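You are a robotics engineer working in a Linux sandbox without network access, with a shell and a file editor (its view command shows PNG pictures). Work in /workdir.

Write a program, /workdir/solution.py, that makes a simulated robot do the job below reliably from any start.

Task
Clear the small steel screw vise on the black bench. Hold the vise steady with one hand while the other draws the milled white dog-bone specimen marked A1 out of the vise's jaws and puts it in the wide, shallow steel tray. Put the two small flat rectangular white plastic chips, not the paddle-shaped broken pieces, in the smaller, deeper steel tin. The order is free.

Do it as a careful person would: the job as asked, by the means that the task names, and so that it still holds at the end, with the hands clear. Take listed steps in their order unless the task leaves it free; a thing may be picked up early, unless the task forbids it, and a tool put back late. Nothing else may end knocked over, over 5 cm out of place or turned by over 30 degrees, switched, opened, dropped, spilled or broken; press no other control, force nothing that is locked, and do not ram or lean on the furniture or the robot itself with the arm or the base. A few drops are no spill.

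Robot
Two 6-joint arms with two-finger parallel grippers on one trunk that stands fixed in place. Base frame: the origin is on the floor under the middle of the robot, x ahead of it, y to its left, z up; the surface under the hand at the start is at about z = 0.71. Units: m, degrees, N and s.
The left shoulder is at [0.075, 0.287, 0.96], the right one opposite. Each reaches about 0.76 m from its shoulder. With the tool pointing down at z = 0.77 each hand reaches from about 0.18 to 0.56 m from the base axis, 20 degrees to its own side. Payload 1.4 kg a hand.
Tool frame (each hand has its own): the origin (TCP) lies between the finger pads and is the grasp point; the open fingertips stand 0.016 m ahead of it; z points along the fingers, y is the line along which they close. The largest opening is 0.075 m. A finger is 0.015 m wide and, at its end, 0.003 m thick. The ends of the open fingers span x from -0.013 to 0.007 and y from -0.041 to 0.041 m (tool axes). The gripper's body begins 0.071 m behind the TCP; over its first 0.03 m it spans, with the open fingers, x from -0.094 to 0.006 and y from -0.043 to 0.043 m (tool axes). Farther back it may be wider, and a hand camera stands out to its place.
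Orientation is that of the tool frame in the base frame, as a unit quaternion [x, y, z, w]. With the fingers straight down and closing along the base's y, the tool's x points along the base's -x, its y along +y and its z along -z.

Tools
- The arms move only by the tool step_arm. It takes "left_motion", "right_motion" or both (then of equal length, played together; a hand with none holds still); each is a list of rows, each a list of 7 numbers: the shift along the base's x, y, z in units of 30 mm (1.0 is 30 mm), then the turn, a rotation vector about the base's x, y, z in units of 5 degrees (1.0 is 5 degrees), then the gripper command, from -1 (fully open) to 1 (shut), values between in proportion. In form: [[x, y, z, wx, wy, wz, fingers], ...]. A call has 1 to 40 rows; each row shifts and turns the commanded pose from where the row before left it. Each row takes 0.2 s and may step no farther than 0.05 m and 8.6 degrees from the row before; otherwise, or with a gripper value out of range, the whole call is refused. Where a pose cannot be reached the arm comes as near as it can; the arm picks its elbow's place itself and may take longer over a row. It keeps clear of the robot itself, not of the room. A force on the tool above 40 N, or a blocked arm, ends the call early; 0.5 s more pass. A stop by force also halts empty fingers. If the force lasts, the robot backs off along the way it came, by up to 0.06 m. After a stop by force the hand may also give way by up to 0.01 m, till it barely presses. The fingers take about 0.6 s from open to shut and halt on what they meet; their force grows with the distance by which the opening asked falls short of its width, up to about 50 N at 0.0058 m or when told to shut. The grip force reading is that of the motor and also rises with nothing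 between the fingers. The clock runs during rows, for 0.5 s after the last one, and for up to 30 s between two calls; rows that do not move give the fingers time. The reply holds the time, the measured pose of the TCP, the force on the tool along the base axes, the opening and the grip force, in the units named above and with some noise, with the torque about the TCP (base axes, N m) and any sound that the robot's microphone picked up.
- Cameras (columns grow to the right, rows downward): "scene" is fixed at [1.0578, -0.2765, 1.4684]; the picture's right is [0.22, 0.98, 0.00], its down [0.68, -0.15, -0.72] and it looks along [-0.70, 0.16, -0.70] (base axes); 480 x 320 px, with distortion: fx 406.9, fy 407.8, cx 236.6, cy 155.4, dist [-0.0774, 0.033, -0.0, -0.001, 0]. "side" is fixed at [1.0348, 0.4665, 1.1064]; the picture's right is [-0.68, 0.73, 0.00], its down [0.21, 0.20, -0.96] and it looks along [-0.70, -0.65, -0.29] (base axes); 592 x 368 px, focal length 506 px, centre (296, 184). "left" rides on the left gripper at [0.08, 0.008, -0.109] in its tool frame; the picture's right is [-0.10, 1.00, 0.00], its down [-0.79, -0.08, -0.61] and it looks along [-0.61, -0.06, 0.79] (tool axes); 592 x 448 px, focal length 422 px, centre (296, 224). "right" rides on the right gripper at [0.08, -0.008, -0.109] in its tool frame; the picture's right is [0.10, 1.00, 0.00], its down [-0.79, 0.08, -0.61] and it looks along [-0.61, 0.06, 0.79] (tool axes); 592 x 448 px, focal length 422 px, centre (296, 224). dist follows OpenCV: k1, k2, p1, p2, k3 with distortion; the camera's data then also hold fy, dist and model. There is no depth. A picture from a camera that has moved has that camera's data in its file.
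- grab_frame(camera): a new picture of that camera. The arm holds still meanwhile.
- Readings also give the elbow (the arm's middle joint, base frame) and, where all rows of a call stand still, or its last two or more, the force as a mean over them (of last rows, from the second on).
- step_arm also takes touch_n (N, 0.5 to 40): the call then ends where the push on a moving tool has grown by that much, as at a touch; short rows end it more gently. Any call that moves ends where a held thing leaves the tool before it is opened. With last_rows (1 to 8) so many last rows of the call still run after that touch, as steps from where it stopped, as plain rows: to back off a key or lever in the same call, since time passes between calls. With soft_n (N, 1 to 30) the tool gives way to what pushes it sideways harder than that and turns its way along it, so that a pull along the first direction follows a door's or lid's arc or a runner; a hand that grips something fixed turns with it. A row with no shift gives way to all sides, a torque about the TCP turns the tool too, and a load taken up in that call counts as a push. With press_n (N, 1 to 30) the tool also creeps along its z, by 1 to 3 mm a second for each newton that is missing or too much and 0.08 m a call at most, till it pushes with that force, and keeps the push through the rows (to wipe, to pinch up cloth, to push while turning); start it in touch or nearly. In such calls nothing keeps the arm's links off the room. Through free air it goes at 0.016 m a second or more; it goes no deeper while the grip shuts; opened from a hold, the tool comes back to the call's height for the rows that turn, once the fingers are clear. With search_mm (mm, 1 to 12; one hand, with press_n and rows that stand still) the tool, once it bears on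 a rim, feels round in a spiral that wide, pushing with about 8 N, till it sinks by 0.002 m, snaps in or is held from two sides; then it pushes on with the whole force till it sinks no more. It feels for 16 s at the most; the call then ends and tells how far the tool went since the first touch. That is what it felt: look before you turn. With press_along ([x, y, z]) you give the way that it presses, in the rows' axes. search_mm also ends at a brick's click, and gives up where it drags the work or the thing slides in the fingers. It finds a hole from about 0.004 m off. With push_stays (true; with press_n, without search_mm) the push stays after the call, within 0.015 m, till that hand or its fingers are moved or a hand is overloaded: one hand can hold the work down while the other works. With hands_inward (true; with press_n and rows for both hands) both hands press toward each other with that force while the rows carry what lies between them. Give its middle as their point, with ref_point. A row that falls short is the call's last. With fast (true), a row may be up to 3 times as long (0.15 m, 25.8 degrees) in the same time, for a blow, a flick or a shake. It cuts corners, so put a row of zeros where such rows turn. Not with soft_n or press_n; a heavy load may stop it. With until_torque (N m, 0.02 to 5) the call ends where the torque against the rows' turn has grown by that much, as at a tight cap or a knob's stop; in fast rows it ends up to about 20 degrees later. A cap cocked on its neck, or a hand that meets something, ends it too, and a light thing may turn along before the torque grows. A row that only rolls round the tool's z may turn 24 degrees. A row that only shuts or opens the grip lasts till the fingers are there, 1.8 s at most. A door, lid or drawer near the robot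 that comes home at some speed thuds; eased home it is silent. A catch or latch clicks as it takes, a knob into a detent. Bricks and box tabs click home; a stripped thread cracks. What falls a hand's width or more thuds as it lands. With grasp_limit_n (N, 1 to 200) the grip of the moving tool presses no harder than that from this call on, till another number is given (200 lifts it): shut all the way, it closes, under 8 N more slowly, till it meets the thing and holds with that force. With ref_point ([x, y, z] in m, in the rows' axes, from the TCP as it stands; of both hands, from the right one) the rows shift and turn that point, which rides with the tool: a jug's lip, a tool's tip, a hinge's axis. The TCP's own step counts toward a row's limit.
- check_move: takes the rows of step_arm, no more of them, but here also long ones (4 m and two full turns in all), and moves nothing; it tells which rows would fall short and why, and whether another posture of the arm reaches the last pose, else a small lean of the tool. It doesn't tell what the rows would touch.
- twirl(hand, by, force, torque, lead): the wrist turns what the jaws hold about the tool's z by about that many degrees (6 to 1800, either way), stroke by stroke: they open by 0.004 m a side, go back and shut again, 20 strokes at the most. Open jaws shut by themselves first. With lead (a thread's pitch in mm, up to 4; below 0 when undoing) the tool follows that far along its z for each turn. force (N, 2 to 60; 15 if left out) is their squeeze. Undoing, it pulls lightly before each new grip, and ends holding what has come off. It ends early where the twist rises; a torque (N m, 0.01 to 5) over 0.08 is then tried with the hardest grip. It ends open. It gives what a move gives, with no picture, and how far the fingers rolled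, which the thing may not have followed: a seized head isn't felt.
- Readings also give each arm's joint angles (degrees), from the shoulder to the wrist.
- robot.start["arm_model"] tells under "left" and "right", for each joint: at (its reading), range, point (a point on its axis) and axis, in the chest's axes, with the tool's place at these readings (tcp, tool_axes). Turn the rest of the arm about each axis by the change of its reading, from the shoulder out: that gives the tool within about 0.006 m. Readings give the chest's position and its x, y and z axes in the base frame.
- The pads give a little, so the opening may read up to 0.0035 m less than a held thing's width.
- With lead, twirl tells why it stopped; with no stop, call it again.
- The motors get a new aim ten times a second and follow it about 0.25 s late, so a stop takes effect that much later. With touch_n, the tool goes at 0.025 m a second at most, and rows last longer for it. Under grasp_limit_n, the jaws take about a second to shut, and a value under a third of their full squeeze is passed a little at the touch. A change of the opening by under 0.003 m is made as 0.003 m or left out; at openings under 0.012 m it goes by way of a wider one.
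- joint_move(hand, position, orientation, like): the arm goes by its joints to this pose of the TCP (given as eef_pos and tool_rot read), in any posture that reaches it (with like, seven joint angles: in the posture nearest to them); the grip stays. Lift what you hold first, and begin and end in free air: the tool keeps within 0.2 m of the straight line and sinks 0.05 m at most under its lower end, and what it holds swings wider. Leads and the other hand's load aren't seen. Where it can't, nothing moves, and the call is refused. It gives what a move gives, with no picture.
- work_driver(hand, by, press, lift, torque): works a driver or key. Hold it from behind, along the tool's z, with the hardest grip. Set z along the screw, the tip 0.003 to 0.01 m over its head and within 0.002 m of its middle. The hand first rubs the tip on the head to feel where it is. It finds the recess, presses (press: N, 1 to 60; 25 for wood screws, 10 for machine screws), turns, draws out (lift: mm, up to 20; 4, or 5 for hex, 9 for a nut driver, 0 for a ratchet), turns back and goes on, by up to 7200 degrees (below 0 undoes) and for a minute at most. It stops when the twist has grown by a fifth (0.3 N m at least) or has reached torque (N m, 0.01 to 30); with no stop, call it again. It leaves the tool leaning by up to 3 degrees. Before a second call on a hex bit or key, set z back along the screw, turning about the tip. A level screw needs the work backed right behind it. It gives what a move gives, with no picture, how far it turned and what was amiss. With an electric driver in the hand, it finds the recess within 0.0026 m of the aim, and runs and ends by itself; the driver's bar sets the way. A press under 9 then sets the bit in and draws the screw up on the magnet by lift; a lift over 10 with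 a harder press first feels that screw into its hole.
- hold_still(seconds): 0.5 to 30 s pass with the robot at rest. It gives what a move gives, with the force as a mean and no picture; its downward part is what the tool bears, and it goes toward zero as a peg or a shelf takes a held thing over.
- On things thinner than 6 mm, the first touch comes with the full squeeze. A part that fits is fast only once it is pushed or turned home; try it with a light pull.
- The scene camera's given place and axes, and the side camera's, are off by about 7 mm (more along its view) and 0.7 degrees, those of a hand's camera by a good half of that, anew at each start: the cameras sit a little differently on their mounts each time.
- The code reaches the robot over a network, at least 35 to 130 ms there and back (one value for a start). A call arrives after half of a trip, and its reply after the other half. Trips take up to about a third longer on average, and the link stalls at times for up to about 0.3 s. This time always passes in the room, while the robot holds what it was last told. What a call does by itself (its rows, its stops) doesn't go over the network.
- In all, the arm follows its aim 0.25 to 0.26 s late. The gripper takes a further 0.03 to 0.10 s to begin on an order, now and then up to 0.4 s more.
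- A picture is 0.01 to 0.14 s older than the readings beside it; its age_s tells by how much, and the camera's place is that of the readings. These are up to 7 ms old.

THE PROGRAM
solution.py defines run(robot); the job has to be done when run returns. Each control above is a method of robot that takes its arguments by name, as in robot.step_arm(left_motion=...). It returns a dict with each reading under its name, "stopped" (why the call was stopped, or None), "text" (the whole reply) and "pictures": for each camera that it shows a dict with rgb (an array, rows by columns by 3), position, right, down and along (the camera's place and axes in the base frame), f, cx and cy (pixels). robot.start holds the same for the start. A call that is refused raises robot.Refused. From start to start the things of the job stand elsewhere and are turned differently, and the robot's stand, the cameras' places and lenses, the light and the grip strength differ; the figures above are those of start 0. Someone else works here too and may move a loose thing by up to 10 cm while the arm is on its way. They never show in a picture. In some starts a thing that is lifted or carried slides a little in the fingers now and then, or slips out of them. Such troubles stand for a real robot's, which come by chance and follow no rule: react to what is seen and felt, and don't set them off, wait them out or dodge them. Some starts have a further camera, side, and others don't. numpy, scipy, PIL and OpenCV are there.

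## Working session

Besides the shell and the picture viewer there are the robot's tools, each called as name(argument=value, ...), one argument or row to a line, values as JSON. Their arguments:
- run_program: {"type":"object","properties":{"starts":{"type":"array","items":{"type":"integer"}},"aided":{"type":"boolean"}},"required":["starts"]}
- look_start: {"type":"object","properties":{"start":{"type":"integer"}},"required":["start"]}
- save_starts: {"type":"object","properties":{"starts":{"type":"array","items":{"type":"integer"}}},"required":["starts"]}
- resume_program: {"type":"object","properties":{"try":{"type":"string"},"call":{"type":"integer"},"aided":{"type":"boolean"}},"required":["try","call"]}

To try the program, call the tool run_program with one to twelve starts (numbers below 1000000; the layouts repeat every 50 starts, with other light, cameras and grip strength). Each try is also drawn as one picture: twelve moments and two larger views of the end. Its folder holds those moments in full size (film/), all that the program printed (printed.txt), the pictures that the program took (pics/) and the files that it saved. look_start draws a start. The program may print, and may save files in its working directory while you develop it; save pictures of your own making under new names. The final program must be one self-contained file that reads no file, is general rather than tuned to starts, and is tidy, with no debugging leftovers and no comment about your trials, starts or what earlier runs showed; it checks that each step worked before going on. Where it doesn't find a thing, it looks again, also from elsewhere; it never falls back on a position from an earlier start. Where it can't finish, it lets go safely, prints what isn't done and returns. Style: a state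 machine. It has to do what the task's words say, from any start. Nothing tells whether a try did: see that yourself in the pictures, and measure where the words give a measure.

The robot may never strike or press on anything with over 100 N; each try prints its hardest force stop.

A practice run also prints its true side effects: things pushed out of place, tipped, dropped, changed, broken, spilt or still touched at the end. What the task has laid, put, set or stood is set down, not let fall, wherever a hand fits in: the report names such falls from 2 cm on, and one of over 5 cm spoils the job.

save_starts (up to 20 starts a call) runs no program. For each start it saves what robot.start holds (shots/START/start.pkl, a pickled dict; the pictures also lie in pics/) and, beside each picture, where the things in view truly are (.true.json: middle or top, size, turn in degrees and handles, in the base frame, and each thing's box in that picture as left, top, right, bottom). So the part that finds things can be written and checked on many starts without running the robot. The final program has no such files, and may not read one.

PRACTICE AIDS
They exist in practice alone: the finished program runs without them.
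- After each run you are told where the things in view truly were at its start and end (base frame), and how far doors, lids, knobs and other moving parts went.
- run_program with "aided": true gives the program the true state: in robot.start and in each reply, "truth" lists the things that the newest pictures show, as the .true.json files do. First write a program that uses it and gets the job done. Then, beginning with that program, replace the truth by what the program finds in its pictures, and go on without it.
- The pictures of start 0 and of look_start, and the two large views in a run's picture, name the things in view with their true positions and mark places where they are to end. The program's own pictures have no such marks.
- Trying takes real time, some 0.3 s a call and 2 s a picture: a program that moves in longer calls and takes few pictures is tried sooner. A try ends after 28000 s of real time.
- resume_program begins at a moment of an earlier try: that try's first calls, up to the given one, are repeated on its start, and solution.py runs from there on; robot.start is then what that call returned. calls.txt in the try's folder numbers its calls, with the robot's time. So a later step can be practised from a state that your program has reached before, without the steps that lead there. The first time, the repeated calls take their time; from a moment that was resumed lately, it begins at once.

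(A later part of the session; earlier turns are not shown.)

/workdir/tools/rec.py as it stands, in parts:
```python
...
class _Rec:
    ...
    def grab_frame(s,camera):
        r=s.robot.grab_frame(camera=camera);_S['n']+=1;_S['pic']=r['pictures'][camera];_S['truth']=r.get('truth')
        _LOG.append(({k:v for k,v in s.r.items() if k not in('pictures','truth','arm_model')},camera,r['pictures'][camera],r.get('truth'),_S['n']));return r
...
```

resume_program(
  try="016_start3",
  call=320,
  aided=true,
)

```text
start 3: the program ran to its end; ended at 612 s after 16 calls; force stops 0; side effects: lower grip was pushed out of place; lower grip screw was changed; picture: runs/018_start3/film.png
truly, at the start (base frame, m): lower grip middle [0.557, 0.047, 0.732], turned -90.0 degrees; dog-bone specimen middle [0.644, 0.049, 0.721], turned -94.0 degrees; steel sample tray middle [0.481, -0.191, 0.727], turned 88.0 degrees; plastic offcut middle [0.598, 0.131, 0.712], turned 61.0 degrees; scrap tin middle [0.451, 0.349, 0.735], turned -24.0 degrees; plastic offcut middle [0.584, 0.179, 0.712], turned -62.0 degrees; lower grip clamp screw middle [0.579, 0.127, 0.74], turned to 480.0 degrees (shut 0.0, open 1320.0); lower grip jaw middle [0.58, 0.062, 0.739], slid to 0.002 (shut 0.0, open 0.006); green buffer plunger middle [0.68, 0.187, 0.764], slid to -0.0 (shut 0.0, open 0.019); red buffer plunger middle [0.688, 0.3, 0.764], slid to -0.0 (shut 0.0, open 0.019); spring buffer middle [0.68, 0.187, 0.73], turned -68.0 degrees; spent specimen piece middle [0.665, 0.125, 0.711], turned -180.0 degrees; blue buffer plunger middle [0.708, 0.247, 0.764], slid to -0.0 (shut 0.0, open 0.019); first strip end middle [0.67, 0.004, 0.711], turned to 0.0 degrees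 (shut 0.0, open 90.0); medium lab beaker middle [0.71, -0.09, 0.757], turned -80.0 degrees; spring buffer middle [0.688, 0.3, 0.73], turned -104.0 degrees
truly, at the end (base frame, m): lower grip middle [0.52, 0.003, 0.732], turned -99.0 degrees; dog-bone specimen middle [0.464, -0.206, 0.724], turned -47.0 degrees; steel sample tray middle [0.481, -0.191, 0.727], turned 89.0 degrees; plastic offcut middle [0.595, 0.13, 0.712], turned 52.0 degrees; scrap tin middle [0.451, 0.349, 0.735], turned -23.0 degrees; plastic offcut middle [0.451, 0.35, 0.716], turned 48.0 degrees; lower grip clamp screw middle [0.555, 0.078, 0.74], turned to 494.7 degrees (shut 0.0, open 1320.0); green buffer plunger middle [0.68, 0.187, 0.764], slid to -0.0 (shut 0.0, open 0.019); spent specimen piece middle [0.665, 0.125, 0.711], turned -180.0 degrees; spring buffer middle [0.68, 0.187, 0.73], turned -68.0 degrees; spent specimen piece middle [0.7, 0.135, 0.711], turned 5.0 degrees; aluminium strip middle [0.67, 0.054, 0.711], turned -90.0 degrees; aluminium strip middle [0.701, 0.069, 0.711], turned -90.0 degrees; lower grip jaw middle [0.546, 0.014, 0.739], slid to 0.0021 (shut 0.0, open 0.006); blue buffer plunger middle [0.708, 0.247, 0.764], slid to -0.0 (shut 0.0, open 0.019); spring buffer middle [0.708, 0.247, 0.73], turned -81.0 degrees
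truly, parts that move: lower grip clamp screw turns from 0 (shut) to 1320 (open) degrees: 480 at the start, 480 to 494.7 on the way, 494.7 at the end; lower grip jaw slides from 0 (shut) to 6 (open) mm: 2 at the start, 2 to 2.1 on the way, 2.1 at the end; green buffer plunger slides from 0 (shut) to 19 (open) mm: -0 at the start, -0 to -0 on the way, -0 at the end; red buffer plunger slides from 0 (shut) to 19 (open) mm: -0 at the start, -0 to -0 on the way, -0 at the end; blue buffer plunger slides from 0 (shut) to 19 (open) mm: -0 at the start, -0 to -0 on the way, -0 at the end; first strip end turns from 0 (shut) to 90 (open) degrees: 0 at the start, 0 to 0 on the way, 0 at the end; third bench drawer slides from 0 (shut) to 370 (open) mm: 0 at the start, 0 to 0 on the way, 0 at the end; second strip end turns from 0 (shut) to 90 (open) degrees: 0 at the start, 0 to 0 on the way, 0 at the end
601.3 [0.3831, 0.2412, 0.8533] [4.6, -0.9, 0.5] [9.8, 33.4, 0.0, 92.1, 61.1, 89.4, 1.3] [0.2229, 0.2721, 1.1798] [([0.558, 0.043, 0.732], -92.0)]
603.4 [0.5181, 0.1809, 0.8536] [2.0, -0.1, 0.3] [11.0, 48.9, 0.0, 63.6, 56.1, 78.1, -6.7] [0.2749, 0.258, 1.134] [([0.558, 0.043, 0.732], -92.0)]
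605.1 [0.5996, 0.1396, 0.853] [5.5, -1.2, 1.3] [11.6, 61.5, 0.0, 42.8, 51.5, 69.8, -12.8] [0.3068, 0.249, 1.0861] [([0.558, 0.043, 0.732], -92.0)]
606.0 [0.6012, 0.1397, 0.8383] [5.9, 0.0, 1.1] [11.6, 61.5, 0.0, 46.2, 47.5, 69.8, -12.9] [0.3068, 0.249, 1.0861] [([0.558, 0.043, 0.732], -92.0)]
606.9 [0.6013, 0.1391, 0.8211] [7.1, -1.3, 2.6] [11.7, 62.5, 0.0, 48.2, 44.7, 69.8, -12.9] [0.3089, 0.2491, 1.082] [([0.558, 0.043, 0.732], -92.0)]
607.8 [0.6019, 0.1388, 0.8037] [-0.2, 0.5, 3.0] [11.7, 63.6, 0.0, 50.1, 41.6, 69.8, -12.9] [0.3112, 0.248, 1.077] [([0.558, 0.043, 0.732], -92.0)]
608.7 [0.6018, 0.1396, 0.785] [2.2, -0.1, 1.1] [11.6, 65.0, 0.0, 51.7, 38.8, 69.8, -12.9] [0.314, 0.2479, 1.0721] [([0.521, 0.006, 0.735], -99.0)]
612.3 [0.6015, 0.1395, 0.7845] [1.1, 0.9, 1.6] [11.6, 65.0, 0.0, 51.7, 38.8, 69.8, -12.9] [0.3138, 0.248, 1.0711] [([0.52, 0.003, 0.732], -99.0)]
```

```bash
cd /workdir && cat > solution.py <<'E'
def run(robot):
    for i in range(3):
        r = robot.hold_still(seconds=1)
        p = robot.grab_frame(camera="scene")
        print(r["clock"], [(t["centre"], t.get("yaw")) for t in p.get("truth", []) if t["name"] == "lower grip"])
E
```

```text
(no output)
```

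resume_program(
  try="007_start1",
  call=12,
  aided=true,
)

```text
start 1: the program ran to its end; ended at 21 s after 6 calls; force stops 0; side effects: none; picture: runs/019_start1/film.png
truly, at the start (base frame, m): lower grip middle [0.507, -0.003, 0.732], turned -90.0 degrees; dog-bone specimen middle [0.594, -0.001, 0.721], turned -94.0 degrees; steel sample tray middle [0.469, -0.177, 0.727], turned 149.0 degrees; plastic offcut middle [0.383, 0.119, 0.712], turned 120.0 degrees; scrap tin middle [0.478, 0.285, 0.735], turned 146.0 degrees; plastic offcut middle [0.58, 0.075, 0.712], turned -95.0 degrees; lower grip jaw middle [0.53, 0.012, 0.739], slid to 0.002 (shut 0.0, open 0.006); lower grip clamp screw middle [0.529, 0.077, 0.74], turned to 480.0 degrees (shut 0.0, open 1320.0); first strip end middle [0.62, -0.046, 0.711], turned to 0.0 degrees (shut 0.0, open 90.0); red buffer plunger middle [0.638, 0.25, 0.764], slid to -0.0 (shut 0.0, open 0.019); green buffer plunger middle [0.63, 0.137, 0.764], slid to -0.0 (shut 0.0, open 0.019); aluminium strip middle [0.62, 0.004, 0.711], turned -90.0 degrees; medium lab beaker middle [0.66, -0.14, 0.757], turned -80.0 degrees; blue buffer plunger middle [0.658, 0.197, 0.764], slid to -0.0 (shut 0.0, open 0.019); specimen half middle [0.644, -0.005, 0.722], turned -94.0 degrees; spring buffer middle [0.638, 0.25, 0.73], turned -104.0 degrees
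truly, at the end (base frame, m): lower grip middle [0.507, 0.099, 0.732], turned -125.0 degrees; dog-bone specimen middle [0.594, -0.001, 0.721], turned -94.0 degrees; steel sample tray middle [0.469, -0.177, 0.727], turned 149.0 degrees; plastic offcut middle [0.383, 0.119, 0.712], turned 120.0 degrees; scrap tin middle [0.478, 0.285, 0.735], turned 146.0 degrees; plastic offcut middle [0.58, 0.075, 0.712], turned -95.0 degrees; lower grip clamp screw middle [0.571, 0.151, 0.74], turned to 480.0 degrees (shut 0.0, open 1320.0); red buffer plunger middle [0.638, 0.25, 0.764], slid to -0.0 (shut 0.0, open 0.019); lower grip jaw middle [0.534, 0.097, 0.739], slid to 0.002 (shut 0.0, open 0.006); spring buffer middle [0.638, 0.25, 0.73], turned -104.0 degrees; blue buffer plunger middle [0.658, 0.197, 0.764], slid to -0.0 (shut 0.0, open 0.019); green buffer plunger middle [0.63, 0.137, 0.764], slid to -0.0 (shut 0.0, open 0.019); spring buffer middle [0.658, 0.197, 0.73], turned -81.0 degrees; spring buffer middle [0.63, 0.137, 0.73], turned -68.0 degrees; upper platen middle [0.662, 0.345, 0.731], turned -90.0 degrees; lower platen middle [0.645, 0.44, 0.731], turned -90.0 degrees
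truly, parts that move: lower grip jaw slides from 0 (shut) to 6 (open) mm: 2 at the start, 2 to 2 on the way, 2 at the end; lower grip clamp screw turns from 0 (shut) to 1320 (open) degrees: 480 at the start, 480 to 480 on the way, 480 at the end; first strip end turns from 0 (shut) to 90 (open) degrees: 0 at the start, 0 to 0 on the way, 0 at the end; red buffer plunger slides from 0 (shut) to 19 (open) mm: -0 at the start, -0 to -0 on the way, -0 at the end; green buffer plunger slides from 0 (shut) to 19 (open) mm: -0 at the start, -0 to -0 on the way, -0 at the end; blue buffer plunger slides from 0 (shut) to 19 (open) mm: -0 at the start, -0 to -0 on the way, -0 at the end; second strip end turns from 0 (shut) to 90 (open) degrees: 0 at the start, 0 to 0 on the way, 0 at the end; third strip end turns from 0 (shut) to 90 (open) degrees: 0 at the start, 0 to 0 on the way, 0 at the end
17.5 [([0.507, 0.099, 0.732], -125.0)]
19.1 [([0.507, 0.099, 0.732], -125.0)]
20.7 [([0.507, 0.099, 0.732], -125.0)]
```

```bash
cd /workdir; ls; wc -l src/*.py; cat tools/build.sh; cat src/a_model.py src/b_shapes.py
```

```text
dev.txt
pics
runs
shots
solution.py
src
start0
tools
v
  160 src/a_model.py
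  106 src/b_shapes.py
  180 src/c_see.py
  334 src/d_world.py
  278 src/e_plan.py
  141 src/f_move.py
  360 src/g_job.py
 1559 total
#!/bin/bash
cd /workdir; cat src/[a-g]_*.py > solution.py; if [ "$1" = dev ]; then cat tools/rec.py >> solution.py; fi; python3 -m py_compile solution.py && rm -rf __pycache__
"""Clears the screw vise: the specimen goes into the tray, the two chips into the tin.

The things are found by fitting their outlines to the camera pictures. The same fits feed a
Kalman filter that learns how far each arm truly is from its readings. Grips are chosen by
sampling hand poses against an arm model, and a state machine carries them out and checks them.
Lengths are in metres and angles in radians unless a name or comment says otherwise.
"""
from collections import Counter, namedtuple

import cv2
import numpy as np
from scipy.spatial.transform import Rotation

BENCH = 0.71
UP = np.array([0.0, 0.0, 1.0])
HANDS = ("left", "right")
SIDE = {"left": 1, "right": -1}
OTHER = {"left": "right", "right": "left"}
DEG = np.pi / 180

Pose = namedtuple("Pose", "p R")


def unit(v):
    return v / np.maximum(np.linalg.norm(v, axis=-1, keepdims=True), 1e-9)


def dot(a, b):
    return (a * b).sum(-1)


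def turn(vector):
    """Rotation matrix (or matrices) of a rotation vector."""
    return Rotation.from_rotvec(vector).as_matrix()


def turn_between(start, end):
    """Rotation vector that takes one orientation to another."""
    return Rotation.from_matrix(end @ np.swapaxes(start, -1, -2)).as_rotvec()


def heading(angle):
    return np.stack([np.cos(angle), np.sin(angle), 0 * angle], -1)


def wrap(angle, period=2 * np.pi):
    return (angle + period / 2) % period - period / 2


def shifted(pose, shift):
    return Pose(pose.p + shift, pose.R)


def pick(poses, index):
    return Pose(poses.p[index], poses.R[index])


def to_base(pose, points):
    """Points given in the frame of a pose (or of many poses), in the base frame."""
    return points @ np.swapaxes(pose.R, -1, -2) + pose.p[..., None, :]


# ---------------------------------------------------------------------------------- the robot

UPPER_ARM, FOREARM, WRIST_LINK = 0.264, np.hypot(0.245, 0.06), 0.074
FOREARM_BEND = np.arctan2(0.06, 0.245)
SHOULDER_OFFSET = 0.02
WRIST_TO_TCP = np.array([0.044, 0.0, 0.1663])
JOINT_LOW = np.array([-140, -80, 14, -85, 6, -113]) * DEG
JOINT_HIGH = np.array([165, 112, 168, 85, 174, 113]) * DEG
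FINGERTIP = 0.016
WIDEST = 0.075
CAMERA_PLACE = {hand: np.array([0.08, 0.008 * side, -0.109]) for hand, side in SIDE.items()}
CAMERA_AIM = unit(np.array([-0.385, 0.0, 0.923]))

# Spheres (x, y, z, radius in the tool frame) that cover one shut finger, and the rest of a hand.
FINGER = np.array([(x, r, z, r) for z, r, row in (
    (0.014, 0.002, (0.004, -0.004)), (0.007, 0.003, (0.003, -0.004, -0.011)),
    (-0.002, 0.0045, (0.002, -0.009, -0.019)), (-0.014, 0.0065, (0.0, -0.015, -0.029)),
    (-0.028, 0.009, (-0.002, -0.022, -0.042)), (-0.046, 0.012, (-0.005, -0.03, -0.052)),
    (-0.054, 0.012, (-0.08,))) for x in row])
PALM = np.array([(x, y, -0.068, 0.014) for x in (-0.008, -0.032, -0.056, -0.08)
                 for y in (-0.029, 0.0, 0.029)])
HOUSING = np.array([(-0.082, 0, -0.095, 0.017), (0.087, 0, -0.118, 0.021)]
                   + [(-0.044, 0, z, 0.031) for z in (-0.095, -0.12, -0.145, -0.17, -0.19)]
                   + [(x, 0, -0.118, 0.007) for x in (0.0, 0.02, 0.04, 0.06)])
FINGER_COUNT = 2 * len(FINGER)
ABOVE_PADS = np.flatnonzero(np.tile(FINGER[:, 2], 2) < -0.01)


def shoulder(hand):
    return np.array([0.06, 0.3 * SIDE[hand], 0.96])


def forward(hand, q):
    """Tool pose at joint angles q, with the elbow, the two wrist points and the wrist's axis."""
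    side = SIDE[hand]
    swing, lift, bend, pitch, yaw, roll = np.moveaxis(q, -1, 0)[..., None]
    out = heading(-side * swing[..., 0])
    across = np.cross(UP, out)

    def in_plane(angle):
        return out * np.sin(angle) + UP * np.cos(angle)

    elbow = shoulder(hand) + SHOULDER_OFFSET * out + UPPER_ARM * in_plane(lift)
    first = elbow + FOREARM * in_plane(lift + bend - FOREARM_BEND)
    link = in_plane(lift + bend + pitch)
    second = first + WRIST_LINK * link
    axis = np.cross(link, across)
    z = link * np.sin(yaw) - side * across * np.cos(yaw)
    y = np.cross(axis, z) * np.cos(roll) - side * axis * np.sin(roll)
    R = np.stack([np.cross(y, z), y, z], -1)
    return Pose(second + R @ WRIST_TO_TCP, R), (elbow, first, second, axis)


def inverse(hand, pose):
    """Joint angles for a tool pose, and how much reach is to spare (below 0: not reachable)."""
    side = SIDE[hand]
    wrist = pose.p - pose.R @ WRIST_TO_TCP - shoulder(hand)
    swing = np.arctan2(wrist[..., 1], wrist[..., 0])
    out = heading(swing)
    across = np.cross(UP, out)
    x, y, z = np.moveaxis(pose.R, -1, 0)
    link = unit(z - across * dot(z, across)[..., None])
    axis = np.cross(link, across)
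    first = wrist - SHOULDER_OFFSET * out - WRIST_LINK * link
    span = np.linalg.norm(first, axis=-1)

    def corner(a, b, opposite):
        return np.arccos(np.clip((a * a + b * b - opposite ** 2) / (2 * a * b), -1, 1))

    lift = np.arctan2(dot(first, out), first[..., 2]) - corner(UPPER_ARM, span, FOREARM)
    bend = np.pi - corner(UPPER_ARM, FOREARM, span) + FOREARM_BEND
    pitch = wrap(np.arctan2(dot(link, out), link[..., 2]) - lift - bend)
    yaw = np.pi / 2 + side * np.arcsin(np.clip(dot(z, across), -1, 1))
    roll = -side * np.arctan2(dot(y, axis), -dot(x, axis))
    q = np.stack([-side * swing, lift, bend, pitch, yaw, roll], -1)
    slack = np.minimum(q - JOINT_LOW, JOINT_HIGH - q)[..., [0, 1, 3, 4, 5]].min(-1)
    return q, np.minimum(UPPER_ARM + FOREARM - span, 0.2 * slack)


def arm_spheres(hand, pose, opening):
    """Centres and radii of the spheres that cover fingers, hand and forearm, in that order."""
    local = np.vstack([FINGER, FINGER * [1, -1, 1, 1], PALM, HOUSING])
    spread = np.sign(local[:, 1:2]) * (np.arange(len(local)) < FINGER_COUNT)[:, None] * [0, 0.5, 0]
    centres = to_base(pose, local[:, :3] + spread * np.asarray(opening)[..., None, None])
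    elbow, first, second, axis = forward(hand, inverse(hand, pose)[0])[1]
    links = [second + 0.062 * axis, 0.6 * first + 0.4 * second + 0.05 * axis]
    links += [first + (elbow - first) * share for share in np.linspace(0, 1, 6)]
    radii = np.r_[local[:, 3], 0.036, 0.035, [0.043] * 6]
    return np.concatenate([centres, np.stack(links, -2)], -2), radii


def tool_turn(yaw, tilt, lean):
    """Fingers down and closing along y, turned by yaw, with the closing line raised by lean and
    the fingers swung about it by tilt, away from the hand's camera."""
    angles = np.stack([yaw, lean, -tilt], -1)
    return Rotation.from_euler("ZXY", angles).as_matrix() @ np.diag([-1.0, 1.0, -1.0])


# --------------------------------------------------------------------------------- the things
# Shapes are written in millimetres, in the thing's own frame, with the origin on the bench.

def rectangle(x0, x1, y0, y1, z):
    return np.array([(x0, y0, z), (x1, y0, z), (x1, y1, z), (x0, y1, z)], float)


def rounded(length, width, radius, z, middle=(0, 0)):
    corners = []
    for quarter, (sx, sy) in enumerate([(1, 1), (-1, 1), (-1, -1), (1, -1)]):
        centre = [middle[0] + sx * (length / 2 - radius), middle[1] + sy * (width / 2 - radius), z]
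        corners += list(centre + radius * heading(np.pi / 2 * (quarter + np.linspace(0, 1, 5))))
    return np.array(corners)


def sides(corners, leave_out=()):
    """The sides of a level, anticlockwise outline as (start, end, outward)."""
    return [(a, b, unit(np.cross(b - a, UP)))
            for i, (a, b) in enumerate(zip(corners, np.roll(corners, -1, 0)))
            if i not in leave_out and np.linalg.norm(b - a) > 1]


class Shape:
    """Samples along the outline of a thing's bright faces, and boxes that cover its body."""

    def __init__(self, outline, boxes, spacing, period=np.pi, upright=False):
        samples = []
        for number, (start, end, outward) in enumerate(outline):
            count = max(1, round(np.linalg.norm(end - start) / spacing))
            for share in 0.5 + 0.9 * ((np.arange(count) + 0.5) / count - 0.5):
                samples.append([*(start + share * (end - start)) / 1000, *unit(end - start),
                                *outward, number])
        self.points, self.along, self.outward, side = np.split(np.array(samples), [3, 6, 9], 1)
        self.side = side[:, 0].astype(int)
        bounds = np.array(boxes, float).reshape(-1, 3, 2) / 1000
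        self.box_middle, self.box_half = bounds.mean(2), np.diff(bounds)[..., 0] / 2
        self.radius = np.linalg.norm(self.points[:, :2], axis=1).max()
        self.period, self.upright = period, upright


def container(length, width, radius, height, spacing):
    x, y = length / 2, width / 2
    walls = [(-x, x, y - 7, y), (-x, x, -y, 7 - y), (x - 7, x, -y, y), (-x, 7 - x, -y, y)]
    return Shape(sides(rounded(length, width, radius, height)),
                 [(*wall, 0, height) for wall in walls], spacing)


def dog_bone(middle_height=None):
    """The specimen lying flat or, with the height of its middle given, standing on edge."""
    half = [(10, 2.2), (14.5, 3.1), (19, 5.6), (22.5, 10), (50, 10)]
    half = [(-x, y) for x, y in half[::-1]] + half
    corners = np.array([(x, -y, 0) for x, y in half] + [(-x, y, 0) for x, y in half], float)
    if middle_height is None:
        return Shape(sides(corners + 3 * UP), [(-50, 50, -10, 10, 0, 3)], 3.5)
    outline = []
    for start, end, (x, y, _) in sides(corners):
        # Seen from +y, the upper outline is that of the far face and the lower that of the near.
        ends = [np.array([a, -np.sign(y), middle_height + b]) for a, b, _ in (start, end)]
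        outline.append((*ends, np.array([x, -y, y])))
    return Shape(outline, [(-50, 50, -1, 1, middle_height - 10, middle_height + 10)], 3.5,
                 upright=True)


VISE = Shape(
    sides(rectangle(-8.8, 37, -53.8, 54.7, 14.7))                    # base plate
    + sides(rectangle(-6.7, 8.6, -16.8, 22.7, 42.7), [1])            # block
    + sides(rectangle(9, 36.9, -8.6, 1.5, 42.7), [3])                # fixed jaw
    + sides(rectangle(9, 36.9, 5.6, 24.7, 42.7), [3])                # moving jaw
    + sides(rectangle(7.2, 36.9, 46.2, 54.8, 44.7))                  # screw bracket
    + sides(rounded(24.8, 24.8, 12.4, 43.6, (21.2, -30))),           # post
    [(-8.8, 37, -54, 54.7, 0, 14.7), (-6.7, 9, -17, 23, 14, 42.7), (9, 37, -9, 24.7, 14, 42.7),
     (7.2, 37, 46.2, 54.8, 14, 44.7), (-37, -7, -10.5, 15.5, 17, 43), (10, 32.5, -41, -19, 14, 43.6),
     (18, 26, 24, 64, 26, 34), (16, 28, 64, 72, 24, 36), (11, 33, 72, 88, 19, 41)],
    4, period=2 * np.pi)
TRAY = container(200, 129, 12.7, 35, 6)
TIN = container(119.5, 89.5, 10.7, 50, 4.5)
CHIP = Shape(sides(rectangle(-15, 15, -9, 9, 4)), [(-15, 15, -9, 9, 0, 4)], 3)
CHIP_FACE = np.array([(x, y, 4) for x in range(-12, 13, 2) for y in range(-6, 7, 2)]) / 1000
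STANDING, CLAMPED, LYING = dog_bone(10.8), dog_bone(30), dog_bone()
SHAPES = {"tin": [TIN], "tray": [TRAY], "vise": [VISE], "specimen": [STANDING, LYING, CLAMPED],
          "chip": [CHIP]}


def on_bench(place):
    """The pose of a thing whose place is (x, y, yaw)."""
    return Pose(place[..., :3] * [1, 1, 0] + BENCH * UP, turn(place[..., 2:3] * UP))


class Thing(namedtuple("Thing", "shape pose")):
    def local(self, points):
        return (points - self.pose.p) @ self.pose.R

    def distance(self, points):
        """Signed distance of points from the thing's body."""
        gap = np.abs(self.local(points)[..., None, :] - self.shape.box_middle) - self.shape.box_half
        return (np.linalg.norm(np.maximum(gap, 0), axis=-1) + np.minimum(gap.max(-1), 0)).min(-1)

    def hides(self, points, eye):
        """Which points the thing hides from an eye (or from each of many)."""
        start = self.local(points)[:, None] - self.shape.box_middle
        way = unit(self.local(eye)[..., None, :] - self.local(points))[..., None, :] + 1e-9
        a, b = (self.shape.box_half - start) / way, (-self.shape.box_half - start) / way
        enter, leave = np.minimum(a, b).max(-1), np.maximum(a, b).min(-1)
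        return (leave > np.maximum(enter + 0.001, 0.006)).any(-1)
```

```bash
cd /workdir; cat src/c_see.py
```

```text
# ------------------------------------------------------------------------------------- seeing

WORK_AREA = np.array([[0.26, -0.60], [0.88, 0.56]])
GRID_STEP = 0.006
GRID = np.stack(np.broadcast_arrays(np.arange(*WORK_AREA[:, 0], GRID_STEP)[:, None],
                                    np.arange(*WORK_AREA[:, 1], GRID_STEP), BENCH), -1)
CELL = 0.0015
DIRECTIONS = 24


class View:
    """One picture, with the camera's given pose and the arms' readings at the time."""

    def __init__(self, name, picture, joints, openings):
        self.name, self.joints, self.openings = name, joints, openings
        self.given = Pose(np.array(picture["position"], float), np.array(
            [picture["right"], picture["down"], picture["along"]], float).T)
        self.f = picture["f"]
        self.K = np.array([[self.f, 0, picture["cx"]],
                           [0, picture.get("fy") or self.f, picture["cy"]], [0, 0, 1.0]])
        gray = np.asarray(picture["rgb"], np.float32).mean(2)
        self.gray = cv2.GaussianBlur(gray, (0, 0), 0.6)
        if picture.get("dist") is not None:
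            lens = cv2.initUndistortRectifyMap(self.K, np.array(picture["dist"], float), None,
                                               self.K, gray.shape[::-1], cv2.CV_32FC1)
            self.gray = cv2.remap(self.gray, *lens, cv2.INTER_LINEAR, borderMode=cv2.BORDER_REPLICATE)
        self.free = np.zeros(gray.shape, np.uint8)
        self.free[2:-2, 2:-2] = 1

    def project(self, camera, points):
        rays = (points - camera.p[..., None, :]) @ camera.R @ self.K.T
        return rays[..., :2] / np.maximum(rays[..., 2:], 1e-3)

    def cover(self, camera, centres, radii):
        """Marks what lies behind a convex cluster of spheres as hidden."""
        depth = (centres - camera.p) @ camera.R[:, 2]
        ahead = depth > radii + 0.01
        if ahead.any():
            ring = heading(np.arange(10) * np.pi / 5) @ camera.R.T
            rim = centres[ahead, None] + (radii[ahead, None, None] + 0.0015) * ring
            pixels = np.clip(self.project(camera, rim.reshape(-1, 3)), -5000, 5000)
            cv2.fillConvexPoly(self.free, cv2.convexHull(pixels.astype(np.int32)), 0)

    def shows(self, pixels):
        limit = np.array(self.free.shape[::-1]) - 1
        column, row = np.clip(np.round(pixels), 0, limit).astype(int).T
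        return self.free[row, column] > 0

    def brightness(self, pixels):
        return cv2.remap(self.gray, pixels[None].astype(np.float32), None, cv2.INTER_LINEAR,
                         borderMode=cv2.BORDER_REPLICATE)[0]

    def outline(self, camera, points, along, outward):
        """Pixels of outline samples, and the outline's outward normals in the picture."""
        pixels = self.project(camera, points)
        normals = unit(self.project(camera, points + 1e-3 * along) - pixels)[:, ::-1] * [1, -1]
        away = dot(self.project(camera, points + 1e-3 * outward) - pixels, normals)
        return pixels, normals * np.where(away < 0, -1, 1)[:, None]

    def edges(self, pixels, normals, reach):
        """Offset (px) of the nearest clear fall in brightness along each normal, and if there is one."""
        steps = np.arange(-reach - 1, reach + 1.01, 0.5)
        profile = 0
        for aside in (-1, 0, 1):
            at = (pixels + aside * normals[:, ::-1] * [1, -1])[:, None] + steps[:, None] * normals[:, None]
            profile = profile + cv2.remap(self.gray, at.astype(np.float32), None, cv2.INTER_LINEAR,
                                          borderMode=cv2.BORDER_REPLICATE) / 3
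        fall = profile[:, :-2] - profile[:, 2:]
        before, here, after = fall[:, :-2], fall[:, 1:-1], fall[:, 2:]
        contrast = here / (profile[:, 2:-2] + 60) * (here >= before) * (here >= after)
        steps = steps[2:-2]
        best = (np.minimum(contrast, 0.15) * np.exp(-0.7 * (steps / reach) ** 2)).argmax(1)
        a, b, c, strength = (v[np.arange(len(best)), best] for v in (before, here, after, contrast))
        fine = np.clip(0.5 * (a - c) / np.minimum(a - 2 * b + c, -1e-3), -0.5, 0.5)
        return steps[best] + 0.5 * fine, strength > 0.04

    def edge_maps(self, camera, height, corner, size, slack):
        """For each direction, how strongly brightness falls that way on a level plane, cell by cell."""
        to_picture = self.K @ camera.R.T @ np.c_[[CELL, 0, 0], [0, CELL, 0],
                                                 np.r_[corner, BENCH + height] - camera.p]
        flags = cv2.INTER_LINEAR | cv2.WARP_INVERSE_MAP
        plane = cv2.warpPerspective(self.gray, to_picture, size, flags=flags)
        free = cv2.warpPerspective(cv2.erode(self.free, np.ones((5, 5))), to_picture, size, flags=flags)
        coarse = max(1.0, 1.2 * (camera.p[2] - BENCH) / self.f / CELL)
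        gx, gy = (cv2.Sobel(plane, cv2.CV_32F, *order) / -8 for order in ((1, 0), (0, 1)))
        fall = np.hypot(gx, gy) + 1e-3
        weight = np.clip(coarse * fall / (plane + 60) / 0.08 - 0.25, 0, 1) * free
        gx, gy = gx / fall, gy / fall
        spread = np.ones((2 * slack + 1,) * 2, np.uint8)
        return [cv2.dilate((np.clip(8 * (gx * x + gy * y) - 6.9, 0, 1) * weight * 100).astype(np.uint8), spread)
                for x, y, _ in heading(np.arange(DIRECTIONS) * 2 * np.pi / DIRECTIONS).tolist()]

    def search(self, camera, shape, count):
        """The places (x, y, yaw) where the picture is most like a shape's level edges."""
        rows, columns = np.nonzero(self.free[::16, ::16])
        rays = np.c_[16 * columns, 16 * rows, np.ones(len(rows))] @ np.linalg.inv(self.K).T @ camera.R.T
        rays = rays[unit(rays)[:, 2] < -0.25]
        ground = (camera.p + rays * (BENCH - camera.p[2]) / rays[:, 2:])[:, :2]
        low = np.maximum(ground.min(0, initial=9), WORK_AREA[0])
        nx, ny = ((np.minimum(ground.max(0, initial=-9), WORK_AREA[1]) - low) / CELL).astype(int)
        if min(nx, ny) < 10:
            return []
        level = np.flatnonzero(np.abs(shape.along[:, 2]) < 0.1)
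        level = level[::len(level) // 70 + 1]
        points = shape.points[level]
        facing = np.arctan2(shape.outward[level, 1], shape.outward[level, 0])
        pad, slack = int(shape.radius / CELL) + 2, 1 if shape.radius < 0.06 else 2
        heights = np.round(points[:, 2] / 0.005).astype(int)
        maps = {h: self.edge_maps(camera, points[heights == h, 2].mean(), low - pad * CELL,
                                  (int(nx + 2 * pad), int(ny + 2 * pad)), slack) for h in set(heights)}
        period = 2 * np.pi if shape.upright else shape.period
        step = min(2.5 * slack * CELL / shape.radius, 10 * DEG)
        best, best_yaw = np.zeros((ny, nx), np.uint16), np.zeros((ny, nx))
        for yaw in np.linspace(0, period, round(period / step), endpoint=False):
            cells = np.round(points @ turn(yaw * UP).T / CELL).astype(int) + pad
            ways = np.round((facing + yaw) * DIRECTIONS / 2 / np.pi).astype(int) % DIRECTIONS
            total = np.zeros((ny, nx), np.uint16)
            for (i, j, _), h, way in zip(cells, heights, ways):
                total += maps[h][way][j:j + ny, i:i + nx]
            best_yaw[total > best] = yaw
            np.maximum(best, total, out=best)
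        score = cv2.GaussianBlur(best.astype(np.float32), (0, 0), 0.7) / 100 / len(level)
        places = []
        while len(places) < count and score.max() > 0.25:
            j, i = np.unravel_index(score.argmax(), score.shape)
            places.append(np.r_[low + CELL * np.array([i, j]), best_yaw[j, i]])
            cv2.circle(score, (int(i), int(j)), 6, 0, -1)
        return places


class Filter:
    """A Gaussian estimate over named groups of unknowns."""

    def __init__(self):
        self.names, self.mean, self.cov = np.zeros(0, object), np.zeros(0), np.zeros((0, 0))

    def index(self, *names):
        return np.concatenate([np.flatnonzero(self.names == name) for name in names])

    def __getitem__(self, name):
        return self.mean[self.index(name)]

    def drop(self, name):
        keep = self.names != name
        self.names, self.mean, self.cov = self.names[keep], self.mean[keep], self.cov[np.ix_(keep, keep)]

    def reset(self, name, sigma, mean=0.0):
        self.drop(name)
        self.names = np.r_[self.names, np.array([name] * len(sigma), object)]
        self.mean = np.r_[self.mean, mean + np.zeros(len(sigma))]
        self.cov = np.pad(self.cov, (0, len(sigma)))
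        self.loosen(name, sigma)

    def loosen(self, name, sigma):
        i = self.index(name)
        self.cov[i, i] += np.square(sigma)

    def accept(self, index, mean, cov):
        """Takes over a new estimate of some unknowns; the others follow by their correlation."""
        old = self.cov[np.ix_(index, index)]
        gain = np.linalg.solve(old, self.cov[index]).T
        self.mean = self.mean + gain @ (mean - self.mean[index])
        self.cov = self.cov + gain @ (cov - old) @ gain.T

    def replace(self, name, by, period, noise):
        """Puts a new sighting in the place of the old one; if the two agree, they are merged."""
        old, new = self.index(name), self.index(by)
        if len(old):
            H = np.eye(len(self.mean))[new] - np.eye(len(self.mean))[old]
            gap = H @ self.mean
            gap[2] = wrap(gap[2], period)
            self.mean[new[2]] = self.mean[old[2]] + gap[2]
            spread = H @ self.cov @ H.T + np.diag(np.square(noise))
            if gap @ np.linalg.solve(spread, gap) < 20:
                gain = np.linalg.solve(spread, H @ self.cov).T
                self.mean, self.cov = self.mean - gain @ gap, self.cov - gain @ spread @ gain.T
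        self.drop(name)
        self.names[self.names == by] = name
```

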